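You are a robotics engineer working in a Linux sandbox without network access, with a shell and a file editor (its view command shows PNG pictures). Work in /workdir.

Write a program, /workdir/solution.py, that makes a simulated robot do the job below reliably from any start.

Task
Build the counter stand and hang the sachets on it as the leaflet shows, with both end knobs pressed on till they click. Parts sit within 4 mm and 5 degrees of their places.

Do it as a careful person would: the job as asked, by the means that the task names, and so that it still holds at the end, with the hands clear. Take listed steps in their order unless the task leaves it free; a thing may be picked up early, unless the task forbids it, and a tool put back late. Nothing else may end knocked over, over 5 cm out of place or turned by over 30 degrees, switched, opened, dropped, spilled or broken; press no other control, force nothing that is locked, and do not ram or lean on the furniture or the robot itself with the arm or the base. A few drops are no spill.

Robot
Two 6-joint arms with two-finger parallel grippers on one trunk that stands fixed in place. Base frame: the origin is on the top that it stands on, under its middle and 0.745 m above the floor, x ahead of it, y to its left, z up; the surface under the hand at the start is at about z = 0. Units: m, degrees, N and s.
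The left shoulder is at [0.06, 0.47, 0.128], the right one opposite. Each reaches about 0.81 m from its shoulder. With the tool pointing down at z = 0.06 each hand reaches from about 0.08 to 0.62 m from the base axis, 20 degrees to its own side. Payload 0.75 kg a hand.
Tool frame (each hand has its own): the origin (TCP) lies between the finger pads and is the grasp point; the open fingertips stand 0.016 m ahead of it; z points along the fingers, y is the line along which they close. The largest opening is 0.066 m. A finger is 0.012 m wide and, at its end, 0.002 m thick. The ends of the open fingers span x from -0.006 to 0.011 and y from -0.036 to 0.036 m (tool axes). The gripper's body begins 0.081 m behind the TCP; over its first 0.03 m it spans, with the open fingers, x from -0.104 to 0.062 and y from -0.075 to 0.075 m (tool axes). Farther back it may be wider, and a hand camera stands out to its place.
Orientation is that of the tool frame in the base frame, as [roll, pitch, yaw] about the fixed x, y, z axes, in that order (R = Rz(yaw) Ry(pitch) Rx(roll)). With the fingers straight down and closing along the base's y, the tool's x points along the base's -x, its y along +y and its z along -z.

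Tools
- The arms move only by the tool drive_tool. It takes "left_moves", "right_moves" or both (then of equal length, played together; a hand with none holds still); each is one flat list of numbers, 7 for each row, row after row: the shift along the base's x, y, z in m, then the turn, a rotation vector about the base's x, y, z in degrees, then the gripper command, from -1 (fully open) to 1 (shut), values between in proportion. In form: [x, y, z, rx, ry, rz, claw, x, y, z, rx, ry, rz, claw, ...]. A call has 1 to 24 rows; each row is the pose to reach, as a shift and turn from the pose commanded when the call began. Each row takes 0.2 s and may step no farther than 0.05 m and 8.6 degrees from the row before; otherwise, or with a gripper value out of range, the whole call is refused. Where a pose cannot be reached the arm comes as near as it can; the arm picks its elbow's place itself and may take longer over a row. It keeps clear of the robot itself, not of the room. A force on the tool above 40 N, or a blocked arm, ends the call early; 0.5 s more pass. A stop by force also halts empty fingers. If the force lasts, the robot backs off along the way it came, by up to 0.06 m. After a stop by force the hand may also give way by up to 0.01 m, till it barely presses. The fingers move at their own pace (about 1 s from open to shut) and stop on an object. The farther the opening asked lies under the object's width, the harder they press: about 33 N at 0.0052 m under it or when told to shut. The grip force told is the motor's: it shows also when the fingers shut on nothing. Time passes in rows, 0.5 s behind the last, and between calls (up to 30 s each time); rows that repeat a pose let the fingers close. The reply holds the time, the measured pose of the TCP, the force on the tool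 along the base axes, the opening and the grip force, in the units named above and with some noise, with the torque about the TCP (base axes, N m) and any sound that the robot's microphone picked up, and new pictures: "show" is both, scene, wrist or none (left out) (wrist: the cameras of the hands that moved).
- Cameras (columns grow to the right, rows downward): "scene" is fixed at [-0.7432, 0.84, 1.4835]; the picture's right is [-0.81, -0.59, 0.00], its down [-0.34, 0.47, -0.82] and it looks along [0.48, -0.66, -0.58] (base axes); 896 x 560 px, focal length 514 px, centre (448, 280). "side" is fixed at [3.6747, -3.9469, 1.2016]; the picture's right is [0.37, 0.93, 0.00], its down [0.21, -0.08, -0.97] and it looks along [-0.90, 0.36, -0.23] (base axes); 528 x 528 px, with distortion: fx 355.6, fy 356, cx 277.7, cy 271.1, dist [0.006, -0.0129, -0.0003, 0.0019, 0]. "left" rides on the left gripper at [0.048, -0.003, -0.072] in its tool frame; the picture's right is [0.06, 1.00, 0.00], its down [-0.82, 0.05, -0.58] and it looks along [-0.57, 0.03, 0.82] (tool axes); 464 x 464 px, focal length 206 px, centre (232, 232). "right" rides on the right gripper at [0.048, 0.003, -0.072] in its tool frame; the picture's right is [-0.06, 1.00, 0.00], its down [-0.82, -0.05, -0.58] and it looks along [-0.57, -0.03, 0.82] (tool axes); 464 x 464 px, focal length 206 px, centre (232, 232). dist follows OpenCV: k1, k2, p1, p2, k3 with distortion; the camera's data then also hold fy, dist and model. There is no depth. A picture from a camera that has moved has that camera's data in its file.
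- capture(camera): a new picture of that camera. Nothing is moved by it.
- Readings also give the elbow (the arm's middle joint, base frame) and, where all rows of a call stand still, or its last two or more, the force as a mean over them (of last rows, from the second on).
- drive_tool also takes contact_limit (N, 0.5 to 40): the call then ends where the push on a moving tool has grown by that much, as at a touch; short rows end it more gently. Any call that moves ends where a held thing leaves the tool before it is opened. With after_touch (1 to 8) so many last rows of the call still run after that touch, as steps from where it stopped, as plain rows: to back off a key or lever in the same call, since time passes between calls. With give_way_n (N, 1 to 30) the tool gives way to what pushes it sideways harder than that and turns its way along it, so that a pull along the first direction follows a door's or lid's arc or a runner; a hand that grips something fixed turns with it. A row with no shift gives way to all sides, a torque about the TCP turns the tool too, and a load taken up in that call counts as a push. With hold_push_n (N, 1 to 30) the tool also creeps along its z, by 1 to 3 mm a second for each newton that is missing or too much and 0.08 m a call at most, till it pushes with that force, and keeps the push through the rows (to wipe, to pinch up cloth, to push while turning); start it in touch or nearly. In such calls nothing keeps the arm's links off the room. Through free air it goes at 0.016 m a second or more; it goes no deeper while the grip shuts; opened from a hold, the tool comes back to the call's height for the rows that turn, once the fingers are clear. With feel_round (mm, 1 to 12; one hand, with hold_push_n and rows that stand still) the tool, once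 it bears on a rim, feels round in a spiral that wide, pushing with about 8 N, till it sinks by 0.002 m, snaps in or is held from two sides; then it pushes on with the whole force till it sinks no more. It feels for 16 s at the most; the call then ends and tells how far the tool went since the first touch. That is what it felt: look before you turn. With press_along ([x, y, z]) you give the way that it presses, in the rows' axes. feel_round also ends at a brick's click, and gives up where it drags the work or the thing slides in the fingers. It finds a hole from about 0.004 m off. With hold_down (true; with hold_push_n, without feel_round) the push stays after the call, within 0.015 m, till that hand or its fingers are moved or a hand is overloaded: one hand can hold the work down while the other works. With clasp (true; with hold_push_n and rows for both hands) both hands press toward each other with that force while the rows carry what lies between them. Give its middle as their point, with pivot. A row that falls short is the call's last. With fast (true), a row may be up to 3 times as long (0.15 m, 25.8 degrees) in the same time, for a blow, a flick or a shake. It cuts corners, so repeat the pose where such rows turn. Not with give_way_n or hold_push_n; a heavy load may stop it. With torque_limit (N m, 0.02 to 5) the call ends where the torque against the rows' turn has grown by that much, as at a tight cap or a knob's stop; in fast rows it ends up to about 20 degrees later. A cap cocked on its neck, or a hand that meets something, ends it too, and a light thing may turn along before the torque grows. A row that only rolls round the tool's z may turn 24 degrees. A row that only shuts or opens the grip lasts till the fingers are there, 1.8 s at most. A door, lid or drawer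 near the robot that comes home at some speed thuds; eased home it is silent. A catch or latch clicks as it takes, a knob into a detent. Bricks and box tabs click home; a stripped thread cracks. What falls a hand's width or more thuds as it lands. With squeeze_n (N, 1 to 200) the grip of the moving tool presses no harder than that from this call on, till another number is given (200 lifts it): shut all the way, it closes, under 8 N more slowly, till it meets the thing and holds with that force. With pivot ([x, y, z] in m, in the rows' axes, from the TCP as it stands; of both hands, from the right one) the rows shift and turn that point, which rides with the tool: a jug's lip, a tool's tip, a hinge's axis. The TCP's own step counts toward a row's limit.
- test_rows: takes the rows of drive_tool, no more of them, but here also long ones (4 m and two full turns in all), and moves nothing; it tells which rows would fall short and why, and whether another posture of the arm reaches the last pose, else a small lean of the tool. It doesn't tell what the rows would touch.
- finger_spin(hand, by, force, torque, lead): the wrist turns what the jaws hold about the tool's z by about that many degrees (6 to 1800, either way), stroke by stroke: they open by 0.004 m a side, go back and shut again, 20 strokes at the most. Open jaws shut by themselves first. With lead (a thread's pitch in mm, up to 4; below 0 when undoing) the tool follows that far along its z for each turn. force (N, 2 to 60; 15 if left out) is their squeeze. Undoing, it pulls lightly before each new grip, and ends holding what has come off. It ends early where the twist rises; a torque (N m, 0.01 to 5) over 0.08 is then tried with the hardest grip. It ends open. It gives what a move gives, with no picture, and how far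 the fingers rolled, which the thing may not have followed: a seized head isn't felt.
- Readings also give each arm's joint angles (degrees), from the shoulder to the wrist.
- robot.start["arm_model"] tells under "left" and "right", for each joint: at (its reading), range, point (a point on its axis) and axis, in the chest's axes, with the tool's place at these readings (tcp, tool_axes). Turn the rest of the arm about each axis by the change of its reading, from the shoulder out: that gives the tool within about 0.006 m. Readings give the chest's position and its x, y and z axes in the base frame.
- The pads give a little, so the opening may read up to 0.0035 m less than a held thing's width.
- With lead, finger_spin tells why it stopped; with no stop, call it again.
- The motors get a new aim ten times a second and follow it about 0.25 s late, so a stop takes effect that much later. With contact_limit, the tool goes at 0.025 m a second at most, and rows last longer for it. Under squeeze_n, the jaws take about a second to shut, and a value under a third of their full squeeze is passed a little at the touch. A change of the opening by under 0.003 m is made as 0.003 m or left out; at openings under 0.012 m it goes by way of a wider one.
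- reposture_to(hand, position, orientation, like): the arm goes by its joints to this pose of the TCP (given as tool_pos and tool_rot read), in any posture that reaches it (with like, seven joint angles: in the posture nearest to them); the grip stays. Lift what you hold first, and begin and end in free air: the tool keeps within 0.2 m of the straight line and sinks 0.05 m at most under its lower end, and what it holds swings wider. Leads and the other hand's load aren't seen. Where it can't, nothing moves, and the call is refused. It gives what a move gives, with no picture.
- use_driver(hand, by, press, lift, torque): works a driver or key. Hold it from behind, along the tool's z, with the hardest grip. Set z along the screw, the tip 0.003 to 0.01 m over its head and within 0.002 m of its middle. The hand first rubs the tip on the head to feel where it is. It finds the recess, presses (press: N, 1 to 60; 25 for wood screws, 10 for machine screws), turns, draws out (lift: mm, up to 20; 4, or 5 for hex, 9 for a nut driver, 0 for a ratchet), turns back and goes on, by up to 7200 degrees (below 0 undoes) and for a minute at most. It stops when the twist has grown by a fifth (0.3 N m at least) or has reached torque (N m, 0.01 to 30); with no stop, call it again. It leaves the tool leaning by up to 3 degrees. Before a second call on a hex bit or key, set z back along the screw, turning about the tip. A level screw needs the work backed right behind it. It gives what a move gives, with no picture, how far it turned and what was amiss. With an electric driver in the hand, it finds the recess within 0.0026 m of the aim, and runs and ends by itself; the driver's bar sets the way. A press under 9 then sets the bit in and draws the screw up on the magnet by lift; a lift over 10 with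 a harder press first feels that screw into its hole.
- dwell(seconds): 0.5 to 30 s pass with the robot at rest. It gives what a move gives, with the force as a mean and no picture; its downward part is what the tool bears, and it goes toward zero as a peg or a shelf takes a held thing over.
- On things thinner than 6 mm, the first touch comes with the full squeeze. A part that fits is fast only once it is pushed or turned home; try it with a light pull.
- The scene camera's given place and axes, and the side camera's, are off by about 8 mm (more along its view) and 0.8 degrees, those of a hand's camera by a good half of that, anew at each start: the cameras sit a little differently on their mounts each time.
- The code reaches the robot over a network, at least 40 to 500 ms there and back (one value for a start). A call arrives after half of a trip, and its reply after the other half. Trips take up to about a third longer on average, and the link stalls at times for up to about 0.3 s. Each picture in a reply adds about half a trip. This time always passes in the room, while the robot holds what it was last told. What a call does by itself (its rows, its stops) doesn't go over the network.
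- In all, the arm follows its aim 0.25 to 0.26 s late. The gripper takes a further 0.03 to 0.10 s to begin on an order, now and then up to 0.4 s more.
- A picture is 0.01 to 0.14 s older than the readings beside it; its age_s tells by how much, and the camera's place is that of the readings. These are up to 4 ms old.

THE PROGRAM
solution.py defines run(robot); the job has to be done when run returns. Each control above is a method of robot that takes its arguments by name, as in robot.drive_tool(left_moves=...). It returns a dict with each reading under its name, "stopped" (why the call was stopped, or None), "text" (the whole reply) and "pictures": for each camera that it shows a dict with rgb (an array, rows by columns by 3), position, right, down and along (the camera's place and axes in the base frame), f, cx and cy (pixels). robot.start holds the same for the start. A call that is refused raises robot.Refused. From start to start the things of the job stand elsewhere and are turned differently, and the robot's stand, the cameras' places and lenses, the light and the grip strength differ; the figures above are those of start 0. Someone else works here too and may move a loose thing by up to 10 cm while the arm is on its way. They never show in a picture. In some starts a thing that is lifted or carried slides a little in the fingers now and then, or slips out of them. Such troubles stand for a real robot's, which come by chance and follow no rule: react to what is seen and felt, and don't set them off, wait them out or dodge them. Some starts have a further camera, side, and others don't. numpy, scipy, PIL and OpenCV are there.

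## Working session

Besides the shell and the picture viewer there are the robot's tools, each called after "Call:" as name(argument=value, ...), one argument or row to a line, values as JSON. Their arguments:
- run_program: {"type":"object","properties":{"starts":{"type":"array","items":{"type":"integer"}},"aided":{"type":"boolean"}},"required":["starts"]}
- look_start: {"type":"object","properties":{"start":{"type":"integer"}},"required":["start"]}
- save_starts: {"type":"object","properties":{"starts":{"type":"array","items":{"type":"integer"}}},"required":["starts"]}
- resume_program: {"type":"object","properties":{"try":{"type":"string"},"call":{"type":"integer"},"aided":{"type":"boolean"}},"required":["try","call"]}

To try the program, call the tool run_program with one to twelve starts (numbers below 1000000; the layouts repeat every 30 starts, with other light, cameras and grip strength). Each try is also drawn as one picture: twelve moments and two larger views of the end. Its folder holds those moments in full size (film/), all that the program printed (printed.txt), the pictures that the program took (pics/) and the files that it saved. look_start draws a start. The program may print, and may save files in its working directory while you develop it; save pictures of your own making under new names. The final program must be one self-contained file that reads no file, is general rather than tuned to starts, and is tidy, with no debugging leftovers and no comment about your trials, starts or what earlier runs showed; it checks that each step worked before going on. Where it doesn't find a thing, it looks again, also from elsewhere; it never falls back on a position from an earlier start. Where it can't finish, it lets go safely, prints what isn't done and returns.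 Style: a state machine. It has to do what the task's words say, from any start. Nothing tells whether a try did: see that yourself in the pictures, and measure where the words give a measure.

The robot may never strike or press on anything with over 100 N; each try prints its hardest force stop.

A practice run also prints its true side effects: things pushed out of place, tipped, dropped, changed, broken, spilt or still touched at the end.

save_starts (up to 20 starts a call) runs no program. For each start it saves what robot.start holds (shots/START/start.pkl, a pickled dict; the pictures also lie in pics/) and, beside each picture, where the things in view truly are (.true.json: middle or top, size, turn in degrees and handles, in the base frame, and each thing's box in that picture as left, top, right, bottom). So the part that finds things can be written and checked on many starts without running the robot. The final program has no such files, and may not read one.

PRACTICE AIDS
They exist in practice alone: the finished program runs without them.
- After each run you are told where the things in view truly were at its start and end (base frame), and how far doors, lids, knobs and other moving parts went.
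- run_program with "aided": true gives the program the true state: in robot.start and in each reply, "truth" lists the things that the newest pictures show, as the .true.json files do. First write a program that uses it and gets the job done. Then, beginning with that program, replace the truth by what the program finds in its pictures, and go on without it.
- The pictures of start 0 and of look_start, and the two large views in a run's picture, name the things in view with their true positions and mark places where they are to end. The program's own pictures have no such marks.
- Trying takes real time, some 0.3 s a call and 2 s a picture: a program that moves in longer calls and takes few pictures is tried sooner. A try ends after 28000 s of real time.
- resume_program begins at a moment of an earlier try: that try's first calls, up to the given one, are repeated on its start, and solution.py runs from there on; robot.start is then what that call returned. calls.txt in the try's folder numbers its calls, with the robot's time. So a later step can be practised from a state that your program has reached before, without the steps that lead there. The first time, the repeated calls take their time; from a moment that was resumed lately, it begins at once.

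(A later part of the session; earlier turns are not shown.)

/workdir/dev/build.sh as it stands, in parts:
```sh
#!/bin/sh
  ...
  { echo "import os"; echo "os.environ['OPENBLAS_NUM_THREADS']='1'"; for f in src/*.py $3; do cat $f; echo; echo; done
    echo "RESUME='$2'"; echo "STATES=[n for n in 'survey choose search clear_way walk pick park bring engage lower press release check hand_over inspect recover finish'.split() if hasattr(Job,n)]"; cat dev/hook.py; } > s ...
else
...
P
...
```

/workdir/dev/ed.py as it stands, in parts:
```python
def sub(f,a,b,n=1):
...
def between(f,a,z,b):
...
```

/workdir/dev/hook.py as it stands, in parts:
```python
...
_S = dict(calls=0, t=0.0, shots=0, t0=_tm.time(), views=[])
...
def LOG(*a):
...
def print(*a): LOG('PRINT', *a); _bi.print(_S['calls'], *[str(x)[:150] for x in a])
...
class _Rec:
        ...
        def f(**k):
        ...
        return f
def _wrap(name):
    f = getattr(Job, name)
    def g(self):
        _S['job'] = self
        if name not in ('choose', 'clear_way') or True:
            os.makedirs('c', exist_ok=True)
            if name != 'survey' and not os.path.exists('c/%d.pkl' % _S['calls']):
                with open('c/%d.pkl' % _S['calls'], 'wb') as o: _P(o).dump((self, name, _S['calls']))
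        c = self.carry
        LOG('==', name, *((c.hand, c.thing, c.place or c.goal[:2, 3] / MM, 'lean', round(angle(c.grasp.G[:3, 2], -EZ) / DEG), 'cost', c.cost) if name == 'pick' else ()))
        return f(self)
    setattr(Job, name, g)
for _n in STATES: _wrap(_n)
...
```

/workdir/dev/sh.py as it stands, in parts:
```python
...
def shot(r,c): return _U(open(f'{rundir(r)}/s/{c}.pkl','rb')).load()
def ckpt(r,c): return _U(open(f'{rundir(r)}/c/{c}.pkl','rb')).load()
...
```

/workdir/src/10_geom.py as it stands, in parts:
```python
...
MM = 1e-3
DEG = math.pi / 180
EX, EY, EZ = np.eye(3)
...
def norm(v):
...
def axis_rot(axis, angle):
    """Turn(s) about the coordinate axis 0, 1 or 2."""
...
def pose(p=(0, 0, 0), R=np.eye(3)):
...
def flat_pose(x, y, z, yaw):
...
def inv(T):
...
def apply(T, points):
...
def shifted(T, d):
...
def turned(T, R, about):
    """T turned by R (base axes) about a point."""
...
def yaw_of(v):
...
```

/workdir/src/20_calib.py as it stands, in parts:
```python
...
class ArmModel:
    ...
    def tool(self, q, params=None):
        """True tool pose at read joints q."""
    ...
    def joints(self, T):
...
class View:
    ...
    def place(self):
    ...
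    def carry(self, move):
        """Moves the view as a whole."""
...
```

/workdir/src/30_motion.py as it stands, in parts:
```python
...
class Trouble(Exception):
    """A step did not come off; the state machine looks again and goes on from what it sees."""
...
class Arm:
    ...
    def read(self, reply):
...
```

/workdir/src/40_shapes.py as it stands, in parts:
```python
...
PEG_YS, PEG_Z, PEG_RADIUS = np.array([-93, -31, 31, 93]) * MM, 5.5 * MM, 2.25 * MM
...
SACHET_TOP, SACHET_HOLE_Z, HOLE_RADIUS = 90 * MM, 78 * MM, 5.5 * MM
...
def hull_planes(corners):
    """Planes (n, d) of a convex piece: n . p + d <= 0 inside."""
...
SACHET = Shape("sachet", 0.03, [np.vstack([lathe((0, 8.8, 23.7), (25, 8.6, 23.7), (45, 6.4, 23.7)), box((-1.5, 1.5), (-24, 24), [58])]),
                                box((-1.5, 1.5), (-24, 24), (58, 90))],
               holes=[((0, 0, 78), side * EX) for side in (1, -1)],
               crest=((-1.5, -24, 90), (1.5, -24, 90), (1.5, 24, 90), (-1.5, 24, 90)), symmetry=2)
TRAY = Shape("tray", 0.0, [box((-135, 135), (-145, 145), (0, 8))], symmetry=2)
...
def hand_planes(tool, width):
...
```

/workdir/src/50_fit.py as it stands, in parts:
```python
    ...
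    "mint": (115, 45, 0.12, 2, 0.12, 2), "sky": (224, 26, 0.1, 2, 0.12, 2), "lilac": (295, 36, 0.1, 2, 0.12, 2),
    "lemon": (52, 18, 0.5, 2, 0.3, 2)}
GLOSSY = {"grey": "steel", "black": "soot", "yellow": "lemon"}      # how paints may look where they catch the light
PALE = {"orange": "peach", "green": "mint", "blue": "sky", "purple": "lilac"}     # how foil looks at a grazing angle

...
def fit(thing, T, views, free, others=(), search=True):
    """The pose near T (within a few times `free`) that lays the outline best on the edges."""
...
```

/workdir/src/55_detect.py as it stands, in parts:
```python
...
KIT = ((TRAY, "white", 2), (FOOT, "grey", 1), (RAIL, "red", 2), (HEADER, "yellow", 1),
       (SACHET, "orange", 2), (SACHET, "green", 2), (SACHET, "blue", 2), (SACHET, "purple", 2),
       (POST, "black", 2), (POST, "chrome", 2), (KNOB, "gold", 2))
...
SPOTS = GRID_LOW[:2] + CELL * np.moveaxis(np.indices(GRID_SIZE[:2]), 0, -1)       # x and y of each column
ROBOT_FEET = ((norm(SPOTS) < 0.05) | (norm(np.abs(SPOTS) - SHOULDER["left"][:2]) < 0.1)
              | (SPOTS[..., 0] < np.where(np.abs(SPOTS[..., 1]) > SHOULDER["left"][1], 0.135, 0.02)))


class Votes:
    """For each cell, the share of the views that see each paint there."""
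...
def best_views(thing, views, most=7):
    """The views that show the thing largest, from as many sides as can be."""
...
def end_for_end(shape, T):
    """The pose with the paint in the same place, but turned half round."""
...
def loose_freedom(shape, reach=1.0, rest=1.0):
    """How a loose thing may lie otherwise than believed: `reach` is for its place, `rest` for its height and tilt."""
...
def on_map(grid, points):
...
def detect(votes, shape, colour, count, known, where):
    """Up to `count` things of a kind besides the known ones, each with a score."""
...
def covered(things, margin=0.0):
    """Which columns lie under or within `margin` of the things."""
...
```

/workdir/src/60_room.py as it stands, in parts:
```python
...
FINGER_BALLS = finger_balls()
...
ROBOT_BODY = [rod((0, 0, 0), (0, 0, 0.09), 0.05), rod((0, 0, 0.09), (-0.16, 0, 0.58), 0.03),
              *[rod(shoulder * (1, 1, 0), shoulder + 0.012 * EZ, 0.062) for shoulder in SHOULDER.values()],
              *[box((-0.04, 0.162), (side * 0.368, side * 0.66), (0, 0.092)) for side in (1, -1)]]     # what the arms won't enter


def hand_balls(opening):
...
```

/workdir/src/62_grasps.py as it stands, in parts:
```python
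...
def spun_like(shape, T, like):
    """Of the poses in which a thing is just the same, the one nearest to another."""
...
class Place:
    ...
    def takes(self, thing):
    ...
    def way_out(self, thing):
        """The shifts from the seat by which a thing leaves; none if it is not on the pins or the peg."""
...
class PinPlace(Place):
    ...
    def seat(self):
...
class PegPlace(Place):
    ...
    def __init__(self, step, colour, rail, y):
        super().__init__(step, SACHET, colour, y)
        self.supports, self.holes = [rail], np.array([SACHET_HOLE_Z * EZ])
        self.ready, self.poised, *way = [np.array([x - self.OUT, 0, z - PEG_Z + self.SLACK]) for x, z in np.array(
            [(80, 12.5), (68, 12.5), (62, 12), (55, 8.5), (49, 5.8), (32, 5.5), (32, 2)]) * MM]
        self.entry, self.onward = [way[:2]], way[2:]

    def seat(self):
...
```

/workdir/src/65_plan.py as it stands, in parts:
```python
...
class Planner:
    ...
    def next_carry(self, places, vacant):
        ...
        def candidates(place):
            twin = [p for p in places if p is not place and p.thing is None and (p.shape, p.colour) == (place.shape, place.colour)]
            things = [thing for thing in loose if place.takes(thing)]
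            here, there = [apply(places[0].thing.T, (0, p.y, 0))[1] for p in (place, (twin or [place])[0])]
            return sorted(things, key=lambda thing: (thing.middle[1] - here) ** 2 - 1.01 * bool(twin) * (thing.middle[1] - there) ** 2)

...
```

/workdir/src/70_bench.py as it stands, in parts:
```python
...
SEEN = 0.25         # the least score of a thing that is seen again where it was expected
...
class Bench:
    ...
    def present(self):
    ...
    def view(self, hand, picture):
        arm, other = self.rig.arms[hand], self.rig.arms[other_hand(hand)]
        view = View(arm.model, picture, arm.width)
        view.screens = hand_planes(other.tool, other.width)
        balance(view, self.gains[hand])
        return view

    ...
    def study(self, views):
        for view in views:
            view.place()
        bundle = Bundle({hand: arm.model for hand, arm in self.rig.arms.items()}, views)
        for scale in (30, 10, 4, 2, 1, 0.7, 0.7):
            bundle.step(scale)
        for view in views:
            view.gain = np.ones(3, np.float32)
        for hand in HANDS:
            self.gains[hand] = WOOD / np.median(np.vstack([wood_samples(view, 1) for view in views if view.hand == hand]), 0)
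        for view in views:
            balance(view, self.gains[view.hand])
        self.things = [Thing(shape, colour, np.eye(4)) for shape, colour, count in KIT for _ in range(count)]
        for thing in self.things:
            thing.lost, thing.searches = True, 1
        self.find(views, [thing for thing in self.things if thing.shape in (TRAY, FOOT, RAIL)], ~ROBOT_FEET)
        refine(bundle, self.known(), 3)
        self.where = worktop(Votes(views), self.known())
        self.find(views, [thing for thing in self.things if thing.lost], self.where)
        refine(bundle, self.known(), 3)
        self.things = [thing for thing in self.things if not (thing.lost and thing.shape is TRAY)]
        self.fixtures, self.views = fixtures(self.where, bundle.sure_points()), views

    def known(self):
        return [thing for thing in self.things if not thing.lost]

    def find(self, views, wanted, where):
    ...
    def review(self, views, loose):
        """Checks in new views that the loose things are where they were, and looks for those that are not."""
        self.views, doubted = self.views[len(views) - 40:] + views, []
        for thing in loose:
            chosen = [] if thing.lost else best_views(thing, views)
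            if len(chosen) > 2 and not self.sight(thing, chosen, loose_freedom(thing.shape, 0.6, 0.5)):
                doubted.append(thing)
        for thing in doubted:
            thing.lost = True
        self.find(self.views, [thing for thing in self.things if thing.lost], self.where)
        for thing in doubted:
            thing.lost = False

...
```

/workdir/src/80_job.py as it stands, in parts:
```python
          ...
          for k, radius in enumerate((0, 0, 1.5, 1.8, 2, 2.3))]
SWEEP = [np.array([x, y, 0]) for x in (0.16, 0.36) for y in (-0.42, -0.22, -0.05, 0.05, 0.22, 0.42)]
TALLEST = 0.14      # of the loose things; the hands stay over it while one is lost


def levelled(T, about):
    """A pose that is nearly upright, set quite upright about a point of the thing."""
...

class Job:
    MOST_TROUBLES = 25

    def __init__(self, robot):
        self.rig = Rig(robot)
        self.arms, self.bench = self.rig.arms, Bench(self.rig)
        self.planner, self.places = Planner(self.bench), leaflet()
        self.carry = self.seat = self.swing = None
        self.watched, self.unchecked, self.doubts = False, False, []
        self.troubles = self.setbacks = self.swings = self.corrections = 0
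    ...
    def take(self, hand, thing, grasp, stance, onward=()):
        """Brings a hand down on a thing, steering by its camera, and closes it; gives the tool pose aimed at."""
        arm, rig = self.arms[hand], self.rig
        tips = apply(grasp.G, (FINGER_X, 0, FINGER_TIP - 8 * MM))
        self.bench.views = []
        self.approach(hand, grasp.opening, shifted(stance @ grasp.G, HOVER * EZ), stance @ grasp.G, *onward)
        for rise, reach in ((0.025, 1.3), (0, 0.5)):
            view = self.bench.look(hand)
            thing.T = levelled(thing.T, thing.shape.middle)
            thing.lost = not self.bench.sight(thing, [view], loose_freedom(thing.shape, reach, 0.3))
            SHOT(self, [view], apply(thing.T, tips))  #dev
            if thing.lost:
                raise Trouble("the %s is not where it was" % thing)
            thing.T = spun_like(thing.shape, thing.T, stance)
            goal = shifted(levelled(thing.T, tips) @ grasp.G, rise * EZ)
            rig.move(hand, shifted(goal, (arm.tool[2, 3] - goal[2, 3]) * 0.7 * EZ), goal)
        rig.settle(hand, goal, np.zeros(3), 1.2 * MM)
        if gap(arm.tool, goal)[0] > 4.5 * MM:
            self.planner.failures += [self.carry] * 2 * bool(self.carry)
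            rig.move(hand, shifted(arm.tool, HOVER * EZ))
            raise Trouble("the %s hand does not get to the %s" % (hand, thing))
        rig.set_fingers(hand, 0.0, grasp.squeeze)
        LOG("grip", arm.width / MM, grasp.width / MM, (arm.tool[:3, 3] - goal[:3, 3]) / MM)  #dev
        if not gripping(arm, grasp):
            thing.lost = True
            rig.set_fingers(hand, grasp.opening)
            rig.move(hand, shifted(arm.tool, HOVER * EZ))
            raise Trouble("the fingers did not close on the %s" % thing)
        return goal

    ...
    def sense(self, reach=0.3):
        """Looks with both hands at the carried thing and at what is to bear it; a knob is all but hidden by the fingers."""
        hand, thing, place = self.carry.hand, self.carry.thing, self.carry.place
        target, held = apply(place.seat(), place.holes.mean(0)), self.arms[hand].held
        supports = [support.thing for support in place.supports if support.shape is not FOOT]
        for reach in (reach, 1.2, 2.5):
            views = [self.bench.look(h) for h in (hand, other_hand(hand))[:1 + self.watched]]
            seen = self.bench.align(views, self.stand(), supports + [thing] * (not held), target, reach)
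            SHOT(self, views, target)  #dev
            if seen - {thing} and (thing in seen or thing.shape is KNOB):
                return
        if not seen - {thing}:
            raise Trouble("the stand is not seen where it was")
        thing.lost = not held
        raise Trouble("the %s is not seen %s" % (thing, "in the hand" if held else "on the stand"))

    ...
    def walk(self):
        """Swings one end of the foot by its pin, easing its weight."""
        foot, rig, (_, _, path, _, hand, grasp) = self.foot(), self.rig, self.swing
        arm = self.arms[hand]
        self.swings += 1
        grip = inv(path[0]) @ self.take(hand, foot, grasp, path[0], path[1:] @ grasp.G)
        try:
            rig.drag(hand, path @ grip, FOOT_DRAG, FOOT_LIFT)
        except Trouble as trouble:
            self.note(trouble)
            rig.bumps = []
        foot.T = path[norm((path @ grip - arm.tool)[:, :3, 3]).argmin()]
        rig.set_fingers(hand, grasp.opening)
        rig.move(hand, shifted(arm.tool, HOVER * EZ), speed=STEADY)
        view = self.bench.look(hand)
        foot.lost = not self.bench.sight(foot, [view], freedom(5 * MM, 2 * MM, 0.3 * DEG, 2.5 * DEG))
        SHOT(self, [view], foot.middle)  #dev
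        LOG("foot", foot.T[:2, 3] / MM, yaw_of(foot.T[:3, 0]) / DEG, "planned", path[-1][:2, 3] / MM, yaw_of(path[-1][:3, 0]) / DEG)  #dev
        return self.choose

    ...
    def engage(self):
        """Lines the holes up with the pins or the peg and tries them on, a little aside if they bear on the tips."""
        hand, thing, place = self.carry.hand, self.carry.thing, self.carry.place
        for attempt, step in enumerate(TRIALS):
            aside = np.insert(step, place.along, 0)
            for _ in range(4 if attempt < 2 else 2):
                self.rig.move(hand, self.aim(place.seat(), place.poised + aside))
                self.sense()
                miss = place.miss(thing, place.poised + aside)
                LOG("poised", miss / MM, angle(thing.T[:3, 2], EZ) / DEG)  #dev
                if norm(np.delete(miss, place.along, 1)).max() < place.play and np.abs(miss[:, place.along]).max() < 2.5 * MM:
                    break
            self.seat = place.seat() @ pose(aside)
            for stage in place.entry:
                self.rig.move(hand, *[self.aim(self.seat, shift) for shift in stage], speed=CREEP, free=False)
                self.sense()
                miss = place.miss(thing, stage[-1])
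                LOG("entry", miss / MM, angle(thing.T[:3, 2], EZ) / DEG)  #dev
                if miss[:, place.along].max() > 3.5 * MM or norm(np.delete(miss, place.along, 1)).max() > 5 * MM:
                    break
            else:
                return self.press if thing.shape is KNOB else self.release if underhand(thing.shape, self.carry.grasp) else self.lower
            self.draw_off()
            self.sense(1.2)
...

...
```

```bash
cd /workdir && cat dev/ed.py && python - <<'E'
exec(open('dev/ed.py').read())
sub(50,'''    "lemon": (52, 18, 0.5, 2, 0.3, 2)}''','''    "lemon": (52, 18, 0.5, 2, 0.3, 2), "rose": (0, 12, 0.2, 2, 0.3, 2)}''')
sub(50,'''PALE = {"orange": "peach", "green": "mint", "blue": "sky", "purple": "lilac"}     # how foil looks at a grazing angle''',
'''PALE = {"orange": "peach", "green": "mint", "blue": "sky", "purple": "lilac", "red": "rose"}      # and at a grazing angle''')
sub(55,'''0.135, 0.02)))
''','''0.135, 0.02)))
REAR = ROBOT_FEET & (norm(SPOTS) > 0.05) & (np.abs(SPOTS[..., 1]) < 0.365)      # beside the mast; only what is dropped gets there
''')
sub(60,'''     # what the arms won't enter
''','''     # what the arms won't enter
MAST_PLANES = [hull_planes(piece) for piece in ROBOT_BODY[:2]]
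''')
sub(70,'''view.screens = hand_planes(other.tool, other.width)''','''view.screens = hand_planes(other.tool, other.width) + MAST_PLANES''')
sub(70,'''        self.views, doubted = self.views[len(views) - 40:] + views, []
''','''        self.views, doubted = self.views[len(views) - 40:] + views, []
        self.follow_trays(views, loose)
''')
sub(70,'''[thing for thing in self.things if thing.lost], self.where)
        for thing in doubted:
            thing.lost = False

    def sight(self, thing, views, free, search=True, least=SEEN):
        """Fits a thing where it is expected; tells whether it is there."""
        result = fit(thing, thing.T, views, free, self.present(), search)
''','''[thing for thing in self.things if thing.lost], self.where | REAR)
        for thing in doubted:
            thing.lost = False

    def follow_trays(self, views, loose):
        """Finds the trays anew; what stood on one that was moved has gone with it."""
        trays = [thing for thing in self.things if thing.shape is TRAY]
        for tray, (_, found) in itertools.product(trays, detect(Votes(views), TRAY, "white", 2, [], self.where)):
            chosen = best_views(found, views)
            if norm(found.middle - tray.middle) < 0.13 and len(chosen) > 2:
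                old, new = (fit(tray, T, chosen, loose_freedom(TRAY, 0.5, 0.3), self.present(), False)
                            for T in (tray.T, spun_like(TRAY, found.T, tray.T)))
                LOG("tray", old.score, new.score, (new.T - tray.T)[:3, 3] / MM)  #dev
                if new.score > max(old.score + 0.12, 0.45):
                    before, after = (flat_pose(*T[:2, 3], 0, yaw_of(T[:3, 0])) for T in (tray.T, new.T))
                    under = covered([tray])
                    for thing in [tray] + [thing for thing in loose if on_map(under, thing.middle)]:
                        thing.T = after @ inv(before) @ thing.T
                    self.where = self.where | covered([tray]) & ~ROBOT_FEET

    def sight(self, thing, views, free, search=True, least=SEEN, slides=()):
        """Fits a thing where it is expected, or where it fits clearly better after a slide along its y; tells whether it is there."""
        fits = [fit(thing, thing.T @ pose(slide * EY), views, free, self.present(), search) for slide in (0, *slides)]
        result = max(fits, key=lambda f: f.score * f.count / (f.count + 15) + 0.07 * (f is fits[0]))
''')
sub(80,'''for y in (-0.42, -0.22, -0.05, 0.05, 0.22, 0.42)]
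''','''for y in (-0.42, -0.22, -0.05, 0.05, 0.22, 0.42)]
SWEEP += [np.array([0.02, y, 0]) for y in (-0.2, 0.2)]
SLIDES = np.array([-25, -12, 12, 25]) * MM      # by which a sachet that is seen edge on may be moved and still seem in place
''')
sub(80,'''            thing.T = levelled(thing.T, thing.shape.middle)
            thing.lost = not self.bench.sight(thing, [view], loose_freedom(thing.shape, reach, 0.3))
''','''            thing.T, expected = levelled(thing.T, thing.shape.middle), thing.middle
            slides = SLIDES if rise and thing.shape is SACHET and thing.upright else ()
            seen = self.bench.sight(thing, [view], loose_freedom(thing.shape, reach, 0.3), slides=slides)
            thing.lost = not seen or norm(thing.middle - expected) > 11 * MM
''')
sub(65,'''            things = [thing for thing in loose if place.takes(thing)]
''','''            things = [thing for thing in loose if place.takes(thing)]
            things = [thing for thing in things if place.way_out(thing)] or things
''')
sub(62,'''(49, 5.8), (32, 5.5), (32, 2)]) * MM]
        self.entry, self.onward = [way[:2]], way[2:]''','''(49, 5.8), (45, 5.5), (32, 5.5), (32, 2)]) * MM]
        self.entry, self.onward = [way[:2], way[2:4]], way[4:]''')
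sub(80,'''class Job:
''','''def covers_hole(arm):
    """Whether the fingers pinch a sachet so near its hole that the peg would meet them."""
    hole = apply(arm.grip, SACHET_HOLE_Z * EZ)
    return (norm((FINGER_BALLS[:, :3] - hole)[:, ::2]) - FINGER_BALLS[:, 3]).min() < PEG_RADIUS + 1.5 * MM


class Job:
''')
sub(80,'''            self.seat = place.seat() @ pose(aside)
''','''            if thing.shape is SACHET and covers_hole(self.arms[hand]):
                self.setbacks += 1
                raise Trouble("the fingers cover the hole of the %s" % thing)
            self.seat = place.seat() @ pose(aside)
''')
h=open('dev/hook.py').read()
h=h.replace('''        return f(self)
    setattr''','''        nxt = f(self)
        if name in ('check', 'inspect', 'finish') and 'truth' in _S['robot'].start: VERDICT(name, self)
        return nxt
    setattr''')
h=h.replace('''def _wrap(name):''','''def VERDICT(name, job):
    if name == 'check' and job.carry.thing.shape is not SACHET: return
    T = _S['robot'].capture(camera='scene')['truth']; T = T['things'] if isinstance(T, dict) else T
    with open('truth.pkl', 'ab') as f: _pk.dump((_S['calls'], name, T), f)
    foot = next((t for t in T if t['name'] == 'stand foot'), None)
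    if not foot: return
    yaw = (foot['yaw'] - 90) * DEG; yaw += math.pi * (math.cos(yaw) > 0)
    F = flat_pose(*foot['centre'][:2], 0, yaw) @ pose(-0.035 * EX); out = []
    for t in T:
        p = apply(inv(F), np.array(t['centre'])) / MM
        if t is foot or abs(p[0]) > 70 or abs(p[1]) > 140 or p[2] < 40: continue
        k = t['name'].split()[-1]
        want = dict(post=[(0, y, z) for y in (-115, 115) for z in (82, 199)], rail=[(23.5, 0, 126.5), (23.5, 0, 243.5)], sign=[(0, 0, 279)],
                    sachet=[(32, y, z) for y in PEG_YS / MM for z in (89.3, 206.3)]).get(k)
        if want is None or (name != 'finish' and k != 'sachet'): continue
        d = min((p - w for w in np.array(want, float)), key=norm)
        if name == 'check' and norm(apply(inv(job.foot().T), job.carry.thing.middle) / MM - p) > 25: continue
        out.append('%s[%.0f %.0f %.0f y%d t%d]' % (t['name'][:4], *d, 0 if k == 'post' else (t['yaw'] - foot['yaw'] + 90) % 180 - 90, t['tilt']))
    LOG('TRUE', *out)
def _wrap(name):''')
open('dev/hook.py','w').write(h)
E
cat dev/lg.sh; grep -n "def pierced" -A22 src/*.py | cut -d- -f3- | head -40
```

```text
def sub(f,a,b,n=1):
    import glob
    f=glob.glob('/workdir/src/%s_*.py'%f)[0] if str(f).isdigit() else '/workdir/'+f
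    t=open(f).read(); assert t.count(a)==n,(f,a[:60],t.count(a)); open(f,'w').write(t.replace(a,b))
def between(f,a,z,b):
    "replace from a up to (not including) z"
    import glob
    f=glob.glob('/workdir/src/%s_*.py'%f)[0] if str(f).isdigit() else '/workdir/'+f
    t=open(f).read(); assert t.count(a)==1,(f,a,t.count(a)); i=t.index(a); j=t.index(z,i+len(a)) if z else len(t); open(f,'w').write(t[:i]+b+t[j:])
#!/bin/sh
# sh dev/lg.sh RUN S [from call] : short log
awk -v f=${3:-0} '$1>=f || $1+0==0 && f==0' /workdir/runs/$1_start$2/log.txt | grep -v "find\| sight\|== choose\|== clear\|  saw\|fused\|  aligned\|== bring\|== engage\|== lower\|== park\|== walk" | cut -c1-${4:-170} | awk '{ if ($3=="poised"||$3=="entry"||$3=="home"||$3=="left"||$3=="grip") {c=$1; $1="";$2=""; printf "%s%s;", ($3=="poised"?"":" "c), $0} else printf "\n%s", $0 } END {print ""}' | sed 's/  */ /g; s/poised/p/g'
src/40_shapes.py:187:def pierced(eye, points, pieces, reach=1.0):
    """Which rays from the eye meet a convex piece within `reach` times the way to their points."""
    if not pieces or not len(points):
        return np.zeros(len(points), bool)
    planes, first = np.vstack(pieces), np.cumsum([0] + [len(p) for p in pieces[:-1]])
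    slope = (points - eye) @ planes[:, :3].T
    t = -(planes[:, :3] @ eye + planes[:, 3]) / np.where(slope == 0, 1e-12, slope)
    enter = np.maximum.reduceat(np.where(slope < 0, t, 0), first, axis=1)
    leave = np.minimum.reduceat(np.where(slope >= 0, t, reach), first, axis=1)
    return (enter < leave).any(1)


# The hand, in its tool frame.  A finger's sections are (z, half width, thickness).
FINGER_X, FINGER_TIP = 3 * MM, 16 * MM
FINGER = ((15, 5, 1.5), (0, 8, 5.5), (-20, 15, 14), (-50, 30, 26), (-60, 33, 26), (-77, 22, 26))
HAND_BOXES = (((-22, 22), (-75, 75), (-102, -77)), ((-42, 18), (-24, 24), (-140, -102)),
              ((-120, -42), (-26, 26), (-140, -99)), ((22, 62), (-13, 13), (-97, -76)),
              ((-38, 38), (-38, 38), (-225, -140)))
FINGER_PLANES = [hull_planes(np.vstack([box((FINGER_X / MM - w, FINGER_X / MM + w), (0, side * t), [z]) for z, w, t in FINGER]) * MM)
                 for side in (1, -1)]
HAND_PLANES = [hull_planes(box(*extent) * MM) for extent in HAND_BOXES]
```

```bash
cd /workdir && sh dev/lg.sh 026 5 0 200 | sed -n 1,34p; echo ...; sh dev/lg.sh 026 5 445 200 | sed -n 1,12p; echo; sh dev/lg.sh 026 0 150 200 | sed -n 1,8p;  sh dev/lg.sh 026 0 635 250 | sed -n 1,8p; sh dev/lg.sh 026 27 1020 250 | grep -v "== re"
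```

```text
0 0 == survey 22 grip 9.90 9.00 [-0.6 0.1 0.7];
27 99 foot [380.5 -46.6] -29.07 planned [379.2 -50.3] -28.53 35 grip 9.50 9.00 [0.1 0.6 -0.0];
37 128 REPLY drive_tool stopped in row 15 (right hand): the held thing left the tool; the commanded pose is now the measured one
37 128 PRINT Trouble: the move was stopped: stopped in row 15 (right hand): the held thing left the tool; the commanded pose is now the measured one
40 132 foot [344.3 21.5] -63.63 planned [345.9 77.0] -88.32
40 132 == search 57 grip 9.90 9.00 [-0.4 1.0 -1.3];
61 178 foot [372.5 -1.2] -64.83 planned [367.7 -5.1] -64.49 67 grip 9.50 9.00 [-0.0 -0.4 0.1];
72 204 foot [384.1 62.2] -93.99 planned [379.0 65.9] -94.92
72 204 == pick right green sachet [168.0 -320.0] lean 0 cost 0.03 80 grip 1.40 3.00 [-0.3 0.2 -0.5];
86 233 parked at [168.3 -320.2 -1.1] 96 grip 9.90 9.00 [1.2 1.1 -0.5];
101 275 REPLY drive_tool stopped in row 14 (left hand): the held thing left the tool; the commanded pose is now the measured one
101 275 PRINT Trouble: the move was stopped: stopped in row 14 (left hand): the held thing left the tool; the commanded pose is now the measured one
102 276 PRINT Trouble: a move of the left hand is out of reach
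102 276 == recover
102 276 == pick left black post step 2, black post lean 0 cost 0.00 112 grip 8.80 9.00 [0.9 -0.4 0.2]; p [0.8 0.9 -0.9] 0.11; p [0.6 -2.6 -0.4] 0.41; p [0.8 -0.2 -0.9] 0.15; 133 entry [0.7 -0.5 0.9] 0.13; 136 home [0.4 -0.8 2.1] 0.45;
136 322 == release
138 327 == check 140 left [-1.0 -0.1 1.8] 0.12;
140 327 == pick right black post step 2, black post lean 0 cost 0.00 147 grip 8.80 9.00 [0.0 -0.3 -0.6]; p [-0.5 -0.0 -1.0] 0.29; 163 entry [-0.3 0.4 -1.8] 0.28; 166 home [0.1 0.8 0.7] 0.08;
166 370 == release
168 374 == check 170 left [-0.3 2.2 0.7] 0.55;
170 374 == pick left red rail step 3, red rail lean 15 cost 3.67 177 grip 29.60 30.00 [0.4 1.0 -0.2]; p [-0.2 1.2 -6.7 -0.5 1.2 -8.2] 0.40; p [0.1 1.9 5.1 0.6 1.9 6.3] 0.34; p [0.4 0.5 -7.7 0.2 0.5 -9.1] 0.41; p [0.2 0.6 0.4 0.5 0.6 0.9] 0.16; 202 entry [-0.3 -0.1 0.3 -0.4 -0.1 -0.6] 0.35; 205 entry [-0.6 -0.0 -0.3 0.6 -0.0 -1.0] 0.18; 208 home [-0.7 0.9 0.8 0.5 0.9 1.1] 0.30;
208 430 == release
210 435 == check 212 left [0.5 1.2 0.9 1.8 1.2 0.8] 0.34;
212 435 == pick left orange sachet step 4, orange sachet lean 0 cost 0.95 222 grip 1.40 3.00 [0.9 -0.0 0.6]; p [-0.7 -0.5 1.2] 0.13; 239 entry [0.4 2.3 0.7] 0.31; 242 home [-1.9 1.3 0.8] 0.26; 245 home [-1.1 0.4 1.1] 0.23;
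245 494 == release
247 498 == check 249 left [-1.3 0.1 1.1] 1.06;
249 498 == pick right green sachet step 4, green sachet lean 0 cost 1.06 256 grip 1.70 3.00 [-1.0 0.4 -0.0]; p [-0.1 -2.5 1.1] 0.11; p [0.1 -0.9 -2.0] 0.05; p [0.9 0.8 0.0] 0.14; 278 entry [0.5 -1.9 1.4] 0.52; 281 home [1.1 -1.3 -1.3] 0.41;
281 551 == release
283 556 == check 285 left [1.1 -0.2 -0.1] 2.97;
285 556 == pick right blue sachet step 4, blue sachet lean 0 cost 1.18 292 grip 1.70 3.00 [0.4 -0.0 0.1]; p [0.6 -0.8 1.7] 0.22; p [0.1 -0.7 1.0] 0.37; 310 entry [1.3 -1.3 0.6] 0.35; 313 home [1.9 -0.4 -2.0] 0.32; 316 home [0.1 -0.6 1.7] 0.26;
316 601 == release
318 605 == check 320 left [-0.4 -0.1 0.4] 0.78;
320 605 == pick right purple sachet [84.2 -168.2] lean 115 cost 4.21 329 grip 42.20 44.00 [1.7 -0.5 2.0];
...
 445 entry [0.1 -1.2 0.9] 0.11; 448 home [0.0 -0.9 1.0] 0.13;
448 871 == release
450 876 == check 452 left [0.4 0.2 2.1] 0.17;
452 876 == pick right chrome post step 5, chrome post lean 75 cost 0.35
462 899 PRINT Trouble: the right hand does not get to the chrome post
462 899 == recover
462 899 == pick right chrome post step 5, chrome post lean 75 cost 0.91
471 915 PRINT Trouble: the right hand does not get to the chrome post
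471 915 == recover
471 915 == pick right chrome post step 5, chrome post lean 75 cost 0.96 477 grip 16.70 17.40 [0.1 0.8 -0.6]; p [-0.5 -1.8 -1.3] 0.56; p [-0.0 -1.0 -0.1] 0.10; 495 entry [0.2 0.2 0.1] 0.08; 498 home [-0.3 -0.3 0.5] 0.32;
498 954 == release
500 959 == check 502 left [0.0 -0.4 0.9] 0.47;

 151 left [-0.5 0.6 1.7] 0.30;
151 324 == pick left red rail step 3, red rail lean 15 cost 0.32 158 grip 29.50 30.00 [-0.2 1.1 0.3];
163 345 PRINT Trouble: the red rail does not sit in the hand as it should
163 345 == recover
163 345 == search
172 364 == pick left red rail step 3, red rail lean 15 cost 0.32 179 grip 29.50 30.00 [0.7 -0.0 0.6]; p [0.5 1.2 -2.6 -0.1 1.2 -4.1] 0.42; p [0.3 0.6 -1.4 -0.4 0.6 -3.1] 0.41; p [1.4 0.7 -0.2 0.6 0.7 0.1] 0.11; p [1.0 0.9 1.2 0.6 0.9 1.3] 0.02; 205 entry [0.6 0.7 -1.3 0.5 0.7 -2.5] 0.33; 208 entry [0.9 0.2 -2.0 0.3 0.1 -4.3] 0.57; 211 home [0.2 1.1 0.1 0.8 1.1 1.2] 0.28;
211 415 == release
213 419 == check 215 left [0.4 0.9 0.6 1.7 0.9 0.5] 0.46;
 p [0.6 -0.4 0.3] 0.60; 649 entry [2.0 -2.0 1.3] 0.62; 652 home [-0.6 -1.2 1.5] 0.44;
652 1124 == release
654 1128 == check 656 left [-0.2 0.9 0.3] 2.44;
656 1128 == inspect
659 1133 inspect step 7, purple sachet True [1.4 0.3 -0.9] 0.76
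659 1133 inspect step 7, blue sachet True [1.0 -0.8 1.1] 0.99
662 1139 inspect step 7, green sachet True [-0.2 -0.5 0.3] 2.76
662 1139 inspect step 7, orange sachet True [3.4 0.1 1.0] 0.59
 1024 grip 18.90 20.00 [-0.1 0.5 0.3]; p [-0.0 -0.1 -1.0] 0.49; 1041 entry [-0.4 -1.1 6.4] 1.19; p [-0.0 -0.1 0.6] 0.18; 1050 entry [-0.3 -1.1 6.7] 0.79; p [0.1 -0.2 0.9] 0.26; 1059 entry [0.1 -2.3 7.6] 1.11; p [0.3 -2.0 1.8] 0.17; p [0.6 -0.4 2.0] 0.53; 1071 entry [0.8 0.4 1.8] 0.47;
1071 1795 == press
1076 1805 push 10 [0.3 0.2 -0.5] 11.80
1077 1807 push 16 [0.2 -0.1 -0.8] 12.10
1078 1809 push 21 [-0.4 -1.1 -1.8] 12.10
1079 1811 REPLY drive_tool heard: snap
1079 1811 push 25 [-0.3 -0.7 -2.2] 12.10
1084 1818 == check
1084 1818 == pick left gold knob step 9, gold knob lean 15 cost 0.52 1091 grip 18.90 20.00 [0.6 0.2 0.5]; p [1.2 0.1 -0.2] 0.24; p [0.5 0.9 0.2] 0.12; p [0.1 0.2 0.4] 0.21; 1113 entry [0.2 0.1 1.4] 0.43;
1113 1864 == press
1118 1874 push 10 [0.2 0.3 -3.0] 12.10
1119 1876 push 16 [-0.2 0.7 -3.2] 12.10
1120 1878 push 21 [0.1 1.3 -3.1] 12.10
1121 1880 push 25 [-0.3 1.9 -4.0] 12.40
1122 1882 push 29 [-0.1 1.8 -4.0] 12.40
1123 1884 push 33 [-0.1 2.0 -4.0] 12.40
1124 1886 push 37 [-0.2 1.9 -4.1] 12.40
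1129 1893 PRINT Trouble: the knob does not click
1129 1893 == pick left gold knob step 9, gold knob lean 15 cost 0.11 1138 grip 18.60 20.00 [0.8 -0.3 0.3]; p [0.3 0.9 0.5] 0.22; 1153 entry [-0.5 0.1 2.0] 0.69;
1153 1936 == press
1158 1946 push 10 [-0.6 0.2 -3.0] 11.50
1159 1948 REPLY drive_tool heard: snap
1159 1948 push 16 [-1.1 0.9 -4.5] 11.80
1164 1954 == check
1164 1954 == inspect
1167 1958 inspect step 7, purple sachet True [0.9 0.9 -0.3] 0.76
1167 1958 inspect step 7, blue sachet True [0.6 -0.7 2.3] 2.08
1170 1963 inspect step 7, green sachet True [-1.1 0.5 -0.1] 0.51
1170 1963 inspect step 7, orange sachet True [2.5 1.0 2.1] 1.10
1170 1963 == finish
1173 1975 PRINT The stand is built.
1173 1975 END real 3220.21 cpu 206.44
```

```bash
cd /workdir && ls runs/026_start27/s | sort -n | awk '$1+0>1030 && $1+0<1165' | tr '\n' ' '; python dev/sh.py 026_27 1041 1113 1126 1153 1161 1134 -z 0.035
```

```text
1033.pkl 1035.pkl 1038.pkl 1041.pkl 1044.pkl 1047.pkl 1050.pkl 1053.pkl 1056.pkl 1059.pkl 1062.pkl 1065.pkl 1068.pkl 1071.pkl 1081.pkl 1087.pkl 1089.pkl 1093.pkl 1099.pkl 1101.pkl 1104.pkl 1107.pkl 1110.pkl 1113.pkl 1126.pkl 1134.pkl 1136.pkl 1140.pkl 1145.pkl 1147.pkl 1150.pkl 1153.pkl 1161.pkl 
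```

View /workdir/v/a.png

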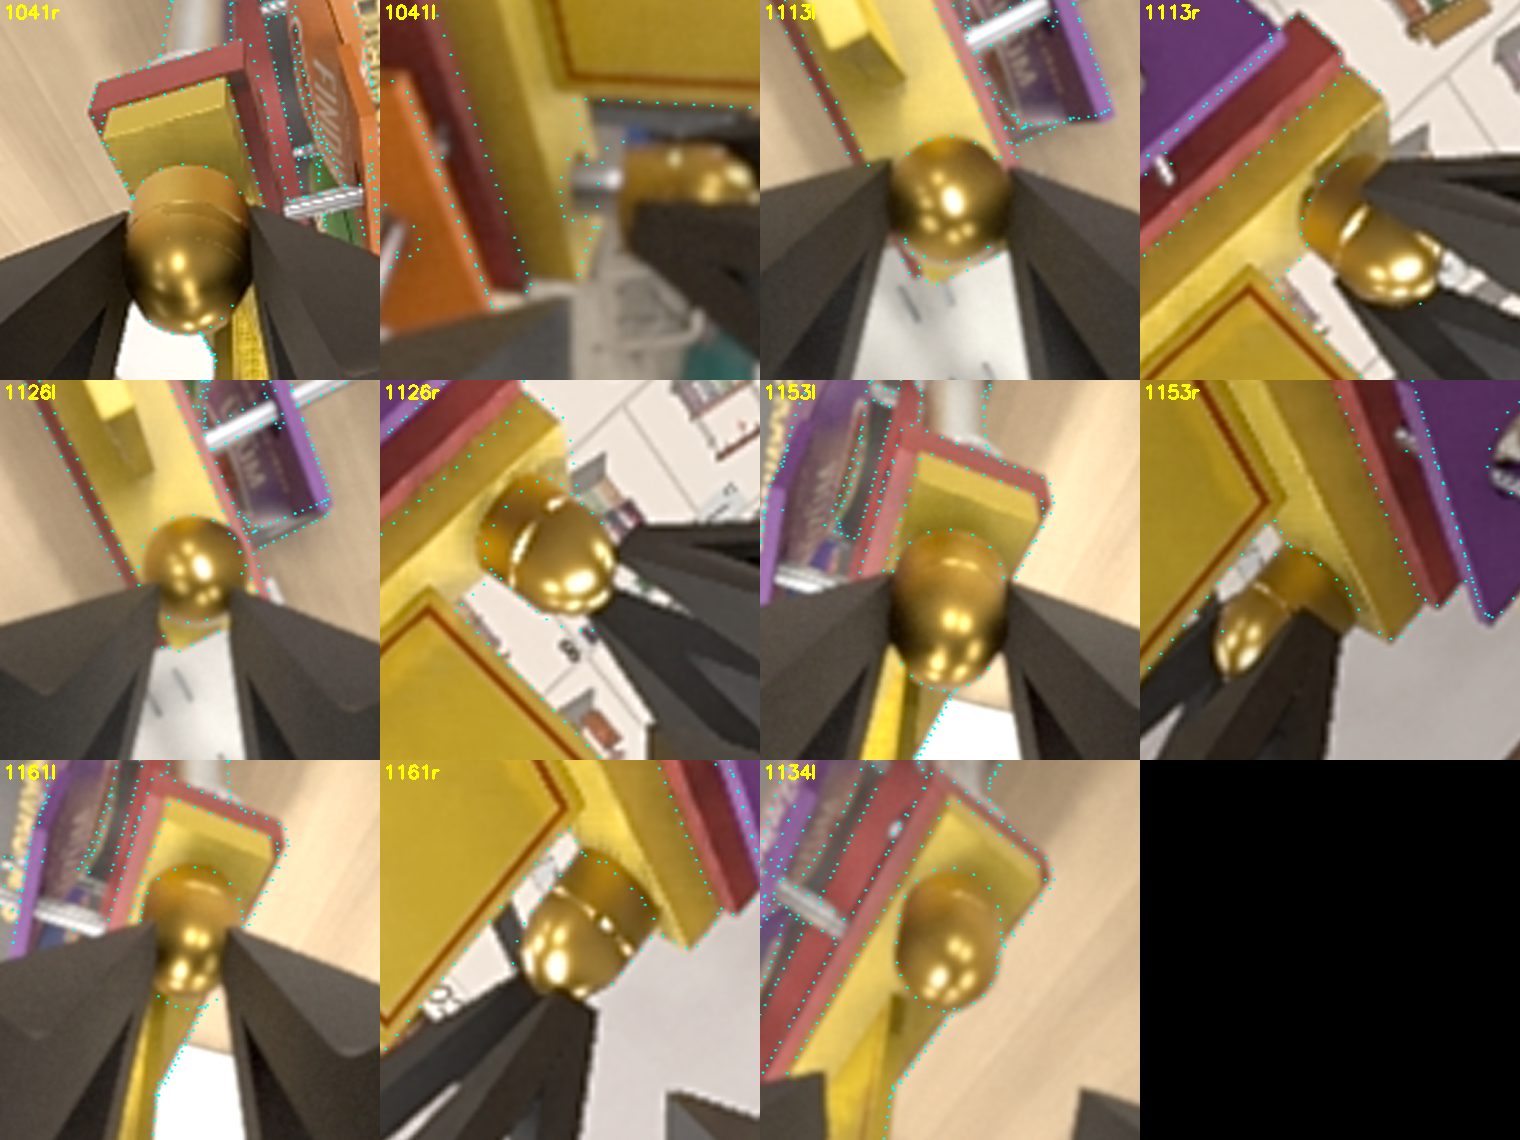

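```bash
cd /workdir && cat > /tmp/e7.py <<'E'
exec(open('/workdir/dev/sh.py').read())
job=ckpt('026_5',102)[0]; a=job.arms['left']; print(a.q/DEG, a.tool[:3,3], job.foot().T[:3,3], yaw_of(job.foot().T[:3,0])/DEG)
print(a.model.joints(np.array([shifted(a.tool,z*EZ) for z in (0,.02,.05)]))/DEG)
s=job.swing; print(a.model.joints(s.path@s.grasp.G)/DEG)
E
python /tmp/e7.py; grep -n "^9[0-9] \|^10[0-9] " runs/026_start5/log.txt | grep -v " saw" | cut -c1-160
```

```text
[-68.02   66.585  23.238 -17.404  51.336  26.219] [ 0.285 -0.216  0.042] [ 0.292 -0.089  0.   ] -180.0
[[-68.02   66.584  23.238 -17.404  51.336  26.219]
 [-68.018  67.609  17.365 -16.414  55.979  24.506]
 [    nan     nan     nan     nan     nan     nan]]
[[-52.763  40.612  74.962  43.404  43.418 -74.804]
 [-53.223  42.272  71.818  41.158  41.868 -69.18 ]
 [-53.745  43.937  68.649  38.499  40.507 -63.3  ]
 [-54.324  45.603  65.465  35.444  39.362 -57.175]
 [-54.954  47.263  62.278  32.029  38.457 -50.832]
 [-55.631  48.912  59.101  28.305  37.814 -44.315]
 [-56.35   50.542  55.948  24.34   37.446 -37.684]
 [-57.106  52.144  52.837  20.213  37.36  -31.011]
 [-57.896  53.709  49.789  16.008  37.554 -24.375]
 [-58.716  55.222  46.832  11.806  38.014 -17.848]
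 [-59.561  56.667  44.      7.679  38.714 -11.493]
 [-60.428  58.022  41.338   3.681  39.62   -5.356]
 [-61.313  59.258  38.903  -0.154  40.686   0.541]
 [-62.214  60.339  36.769  -3.812  41.858   6.195]
 [-63.126  61.222  35.022  -7.294  43.076  11.628]
 [-64.047  61.86   33.757 -10.618  44.279  16.879]
 [-64.972  62.21   33.061 -13.808  45.414  22.002]
 [-65.9    62.245  32.992 -16.891  46.45   27.051]
 [-66.826  61.96   33.554 -19.883  47.383  32.072]]
75:92 246 sight grey foot 0.76 87 0.96 [8.8 -0.0 -0.2] 0.03
76:94 248 sight grey foot 0.77 87 0.96 [-0.1 -0.3 0.1] 0.06
77:96 252 grip 9.90 9.00 [1.2 1.1 -0.5]
78:101 275 REPLY drive_tool stopped in row 14 (left hand): the held thing left the tool; the commanded pose is now the measured one
79:101 275 PRINT Trouble: the move was stopped: stopped in row 14 (left hand): the held thing left the tool; the commanded pose is now the measured one
80:102 276 PRINT Trouble: a move of the left hand is out of reach
81:102 276 == recover
82:102 276 == choose
83:102 276 == clear_way
84:102 276 == choose
85:102 276 == pick left black post step 2, black post lean 0 cost 0.00
86:106 285 sight black post 0.82 61 0.97 [-0.3 -0.3 -0.4] 0.24
87:108 288 sight black post 0.71 66 0.94 [0.1 -0.0 -0.2] 0.20
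```

```bash
cd /workdir && python - <<'E'
exec(open('dev/ed.py').read())
between(70,'''    def follow_trays(self, views, loose):''','''    def sight(''','''    def follow_bases(self, views):
        """Finds the trays and the foot anew; what stood on one that was moved has gone with it."""
        votes = Votes(views)
        finds = [found for shape, colour, count in KIT[:2] for _, found in detect(votes, shape, colour, count, [], self.where)]
        for base, found in itertools.product(self.known(), finds):
            chosen = best_views(found, views) if found.shape is base.shape else []
            if norm(found.middle - base.middle) < 0.13 and len(chosen) > 2:
                there = found.T if found.T[:3, 0] @ base.T[:3, 0] > 0 else end_for_end(base.shape, found.T)
                old, new = (fit(base, T, chosen, loose_freedom(base.shape, 0.5, 0.3), self.present(), False) for T in (base.T, there))
                LOG("base", base, old.score, new.score, (new.T - base.T)[:3, 3] / MM)  #dev
                if new.score > max(old.score + 0.15, 0.45):
                    before, after = (flat_pose(*T[:2, 3], 0, yaw_of(T[:3, 0])) for T in (base.T, new.T))
                    under = covered([base])
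                    for thing in [thing for thing in self.things if on_map(under, thing.middle)]:
                        thing.T = after @ inv(before) @ thing.T
                    self.where = self.where | covered([base]) & ~ROBOT_FEET

''')
sub(70,'self.follow_trays(views, loose)','self.follow_bases(views)')
sub(80,'''        if not seen - {thing}:
            raise''','''        if not seen - {thing}:
            self.doubts = [self.foot().middle]
            raise''')
sub(80,'''        foot.T = path[norm((path @ grip - arm.tool)[:, :3, 3]).argmin()]
''','''        foot.T, foot.lost = path[norm((path @ grip - arm.tool)[:, :3, 3]).argmin()], True
''')
E
cat > /tmp/e8.py <<'E'
exec(open('/workdir/dev/sh.py').read())
def LOG(*a): print(*[np.round(x,2) if isinstance(x,(float,np.ndarray)) else x for x in a])
for r,c0,c in (('026_6',466,477),('026_6',777,787),('026_6',341,350),('026_2',459,468),('026_12',341,351),('026_5',40,49),('026_0',348,359)):
    try: job=ckpt(r,c0)[0]; V=shot(r,c)['views']
    except Exception as e: print(r,c0,e); continue
    for v in V: v.dull=None
    print(r,c); b=job.bench
    if '-m' in sys.argv:
        M=turned(pose((.03,-.05,0)),axis_rot(2,.1),job.foot().middle); u=covered([job.foot()])
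        for t in b.things:
            if on_map(u,t.middle): t.T=M@t.T
    b.follow_bases(V)
E
python /tmp/e8.py; python /tmp/e8.py -m | grep -v tray
```

```text
026_6 477
base white tray 0.86 0.86 [0.89 1.54 2.37]
base grey foot 0.87 0.87 [ 0.94  0.62 -0.68]
026_6 787
base white tray 0.93 0.94 [2.14 2.26 1.47]
base grey foot 0.83 0.82 [ 0.03  1.43 -0.47]
026_6 350
base white tray 0.04 0.65 [-11.47 -42.5    1.08]
026_2 468
base white tray 0.11 0.66 [ -5.87 -27.43  -0.35]
base grey foot 0.8 0.31 [ -0.88 -32.56  -0.68]
026_12 351
base white tray 0.84 0.31 [-67.69   0.33  -0.44]
base grey foot 0.87 0.08 [-34.19  34.06  -1.89]
026_5 49
base white tray 0.82 0.83 [1.28 1.73 0.07]
base white tray 0.78 0.47 [14.03  6.31  3.71]
026_0 359
base white tray 0.88 0.88 [ 0.67  0.65 -0.04]
base grey foot 0.71 0.71 [-0.23 -0.38 -1.28]
026_6 477
base grey foot 0.09 0.74 [-33.8   43.88  -0.69]
026_6 787
base grey foot 0.07 0.7 [-34.69  44.7   -0.44]
026_6 350
026_2 468
base grey foot 0.11 0.28 [-35.64  10.45  -0.66]
026_12 351
base grey foot 0.09 0.08 [-76.72 146.82  -1.95]
026_5 49
026_0 359
base grey foot 0.04 0.58 [-34.93  42.86  -1.45]
```

```bash
cd /workdir && ls runs/026_start12/c | sort -n | awk '$1+0>330 && $1+0<380' | tr '\n' ' '; sh dev/build.sh dev /workdir/runs/026_start12/c/341.pkl
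```

```text
331.pkl 339.pkl 340.pkl 341.pkl 351.pkl 378.pkl 2896 solution.py
```

Call:
resume_program(
  try="026_start12",
  call=341,
  aided=true,
)

```text
start 12: the program ran to its end; ended at 1391 s after 411 calls; force stops 0; side effects: none; picture: runs/027_start12/film.png
truly, at the start (base frame, m): stand foot middle [0.27, -0.079, 0.016], turned 23.0 degrees; post middle [0.185, 0.13, 0.076], turned -162.0 degrees; post middle [0.183, -0.229, 0.076], turned 29.0 degrees; peg rail middle [0.375, 0.232, 0.015], turned -95.0 degrees; hazelnut sachet middle [0.281, 0.214, 0.053], turned -90.0 degrees; pistachio sachet middle [0.281, -0.324, 0.053], turned -90.0 degrees; chickpea sachet middle [0.252, 0.376, 0.053], turned -147.0 degrees; raisin sachet middle [0.281, -0.468, 0.053], turned -90.0 degrees; post middle [0.236, 0.017, 0.017], turned 176.0 degrees; post middle [0.111, -0.348, 0.015], turned 81.0 degrees; peg rail middle [0.37, -0.36, 0.015], turned -90.0 degrees; raisin sachet middle [0.281, 0.286, 0.053], turned -90.0 degrees; chickpea sachet middle [0.204, -0.485, 0.053], turned 49.0 degrees; pistachio sachet middle [0.183, -0.285, 0.053], turned -1.0 degrees; hazelnut sachet middle [0.281, 0.142, 0.053], turned -90.0 degrees; header sign middle [0.438, -0.36, 0.039], turned -90.0 degrees
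truly, at the end (base frame, m): stand foot middle [0.253, -0.082, 0.016], turned -89.0 degrees; post middle [0.286, 0.033, 0.082], turned -160.0 degrees; post middle [0.29, -0.197, 0.082], turned 20.0 degrees; peg rail middle [0.265, -0.083, 0.126], turned -89.0 degrees; hazelnut sachet middle [0.257, 0.01, 0.09], turned -90.0 degrees; pistachio sachet middle [0.257, -0.114, 0.207], turned 90.0 degrees; chickpea sachet middle [0.256, -0.052, 0.207], turned 91.0 degrees; raisin sachet middle [0.26, -0.176, 0.09], turned -90.0 degrees; post middle [0.286, 0.033, 0.199], turned -88.0 degrees; post middle [0.29, -0.197, 0.199], turned -33.0 degrees; peg rail middle [0.265, -0.083, 0.243], turned -89.0 degrees; raisin sachet middle [0.162, 0.386, 0.013], turned 144.0 degrees; chickpea sachet middle [0.259, -0.114, 0.09], turned 89.0 degrees; pistachio sachet middle [0.258, -0.052, 0.09], turned 90.0 degrees; hazelnut sachet middle [0.259, -0.176, 0.207], turned -88.0 degrees; header sign middle [0.438, -0.361, 0.039], turned -90.0 degrees
434 Trouble: the chrome post does not go on
610 Trouble: the move was stopped: stopped in row 15 (left hand): the held thing left the tool; the commanded pose is now the measured one
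711 Trouble: no way was found to do step 7, purple sachet
719 Trouble: no way was found to do step 7, purple sachet
729 Trouble: no way was found to do step 7, purple sachet
739 Trouble: no way was found to do step 7, purple sachet
749 Trouble: no way was found to do step 7, purple sachet
751 Not done: step 7, purple sachet; step 8, yellow header; step 9, gold knob; step 9, gold knob
```

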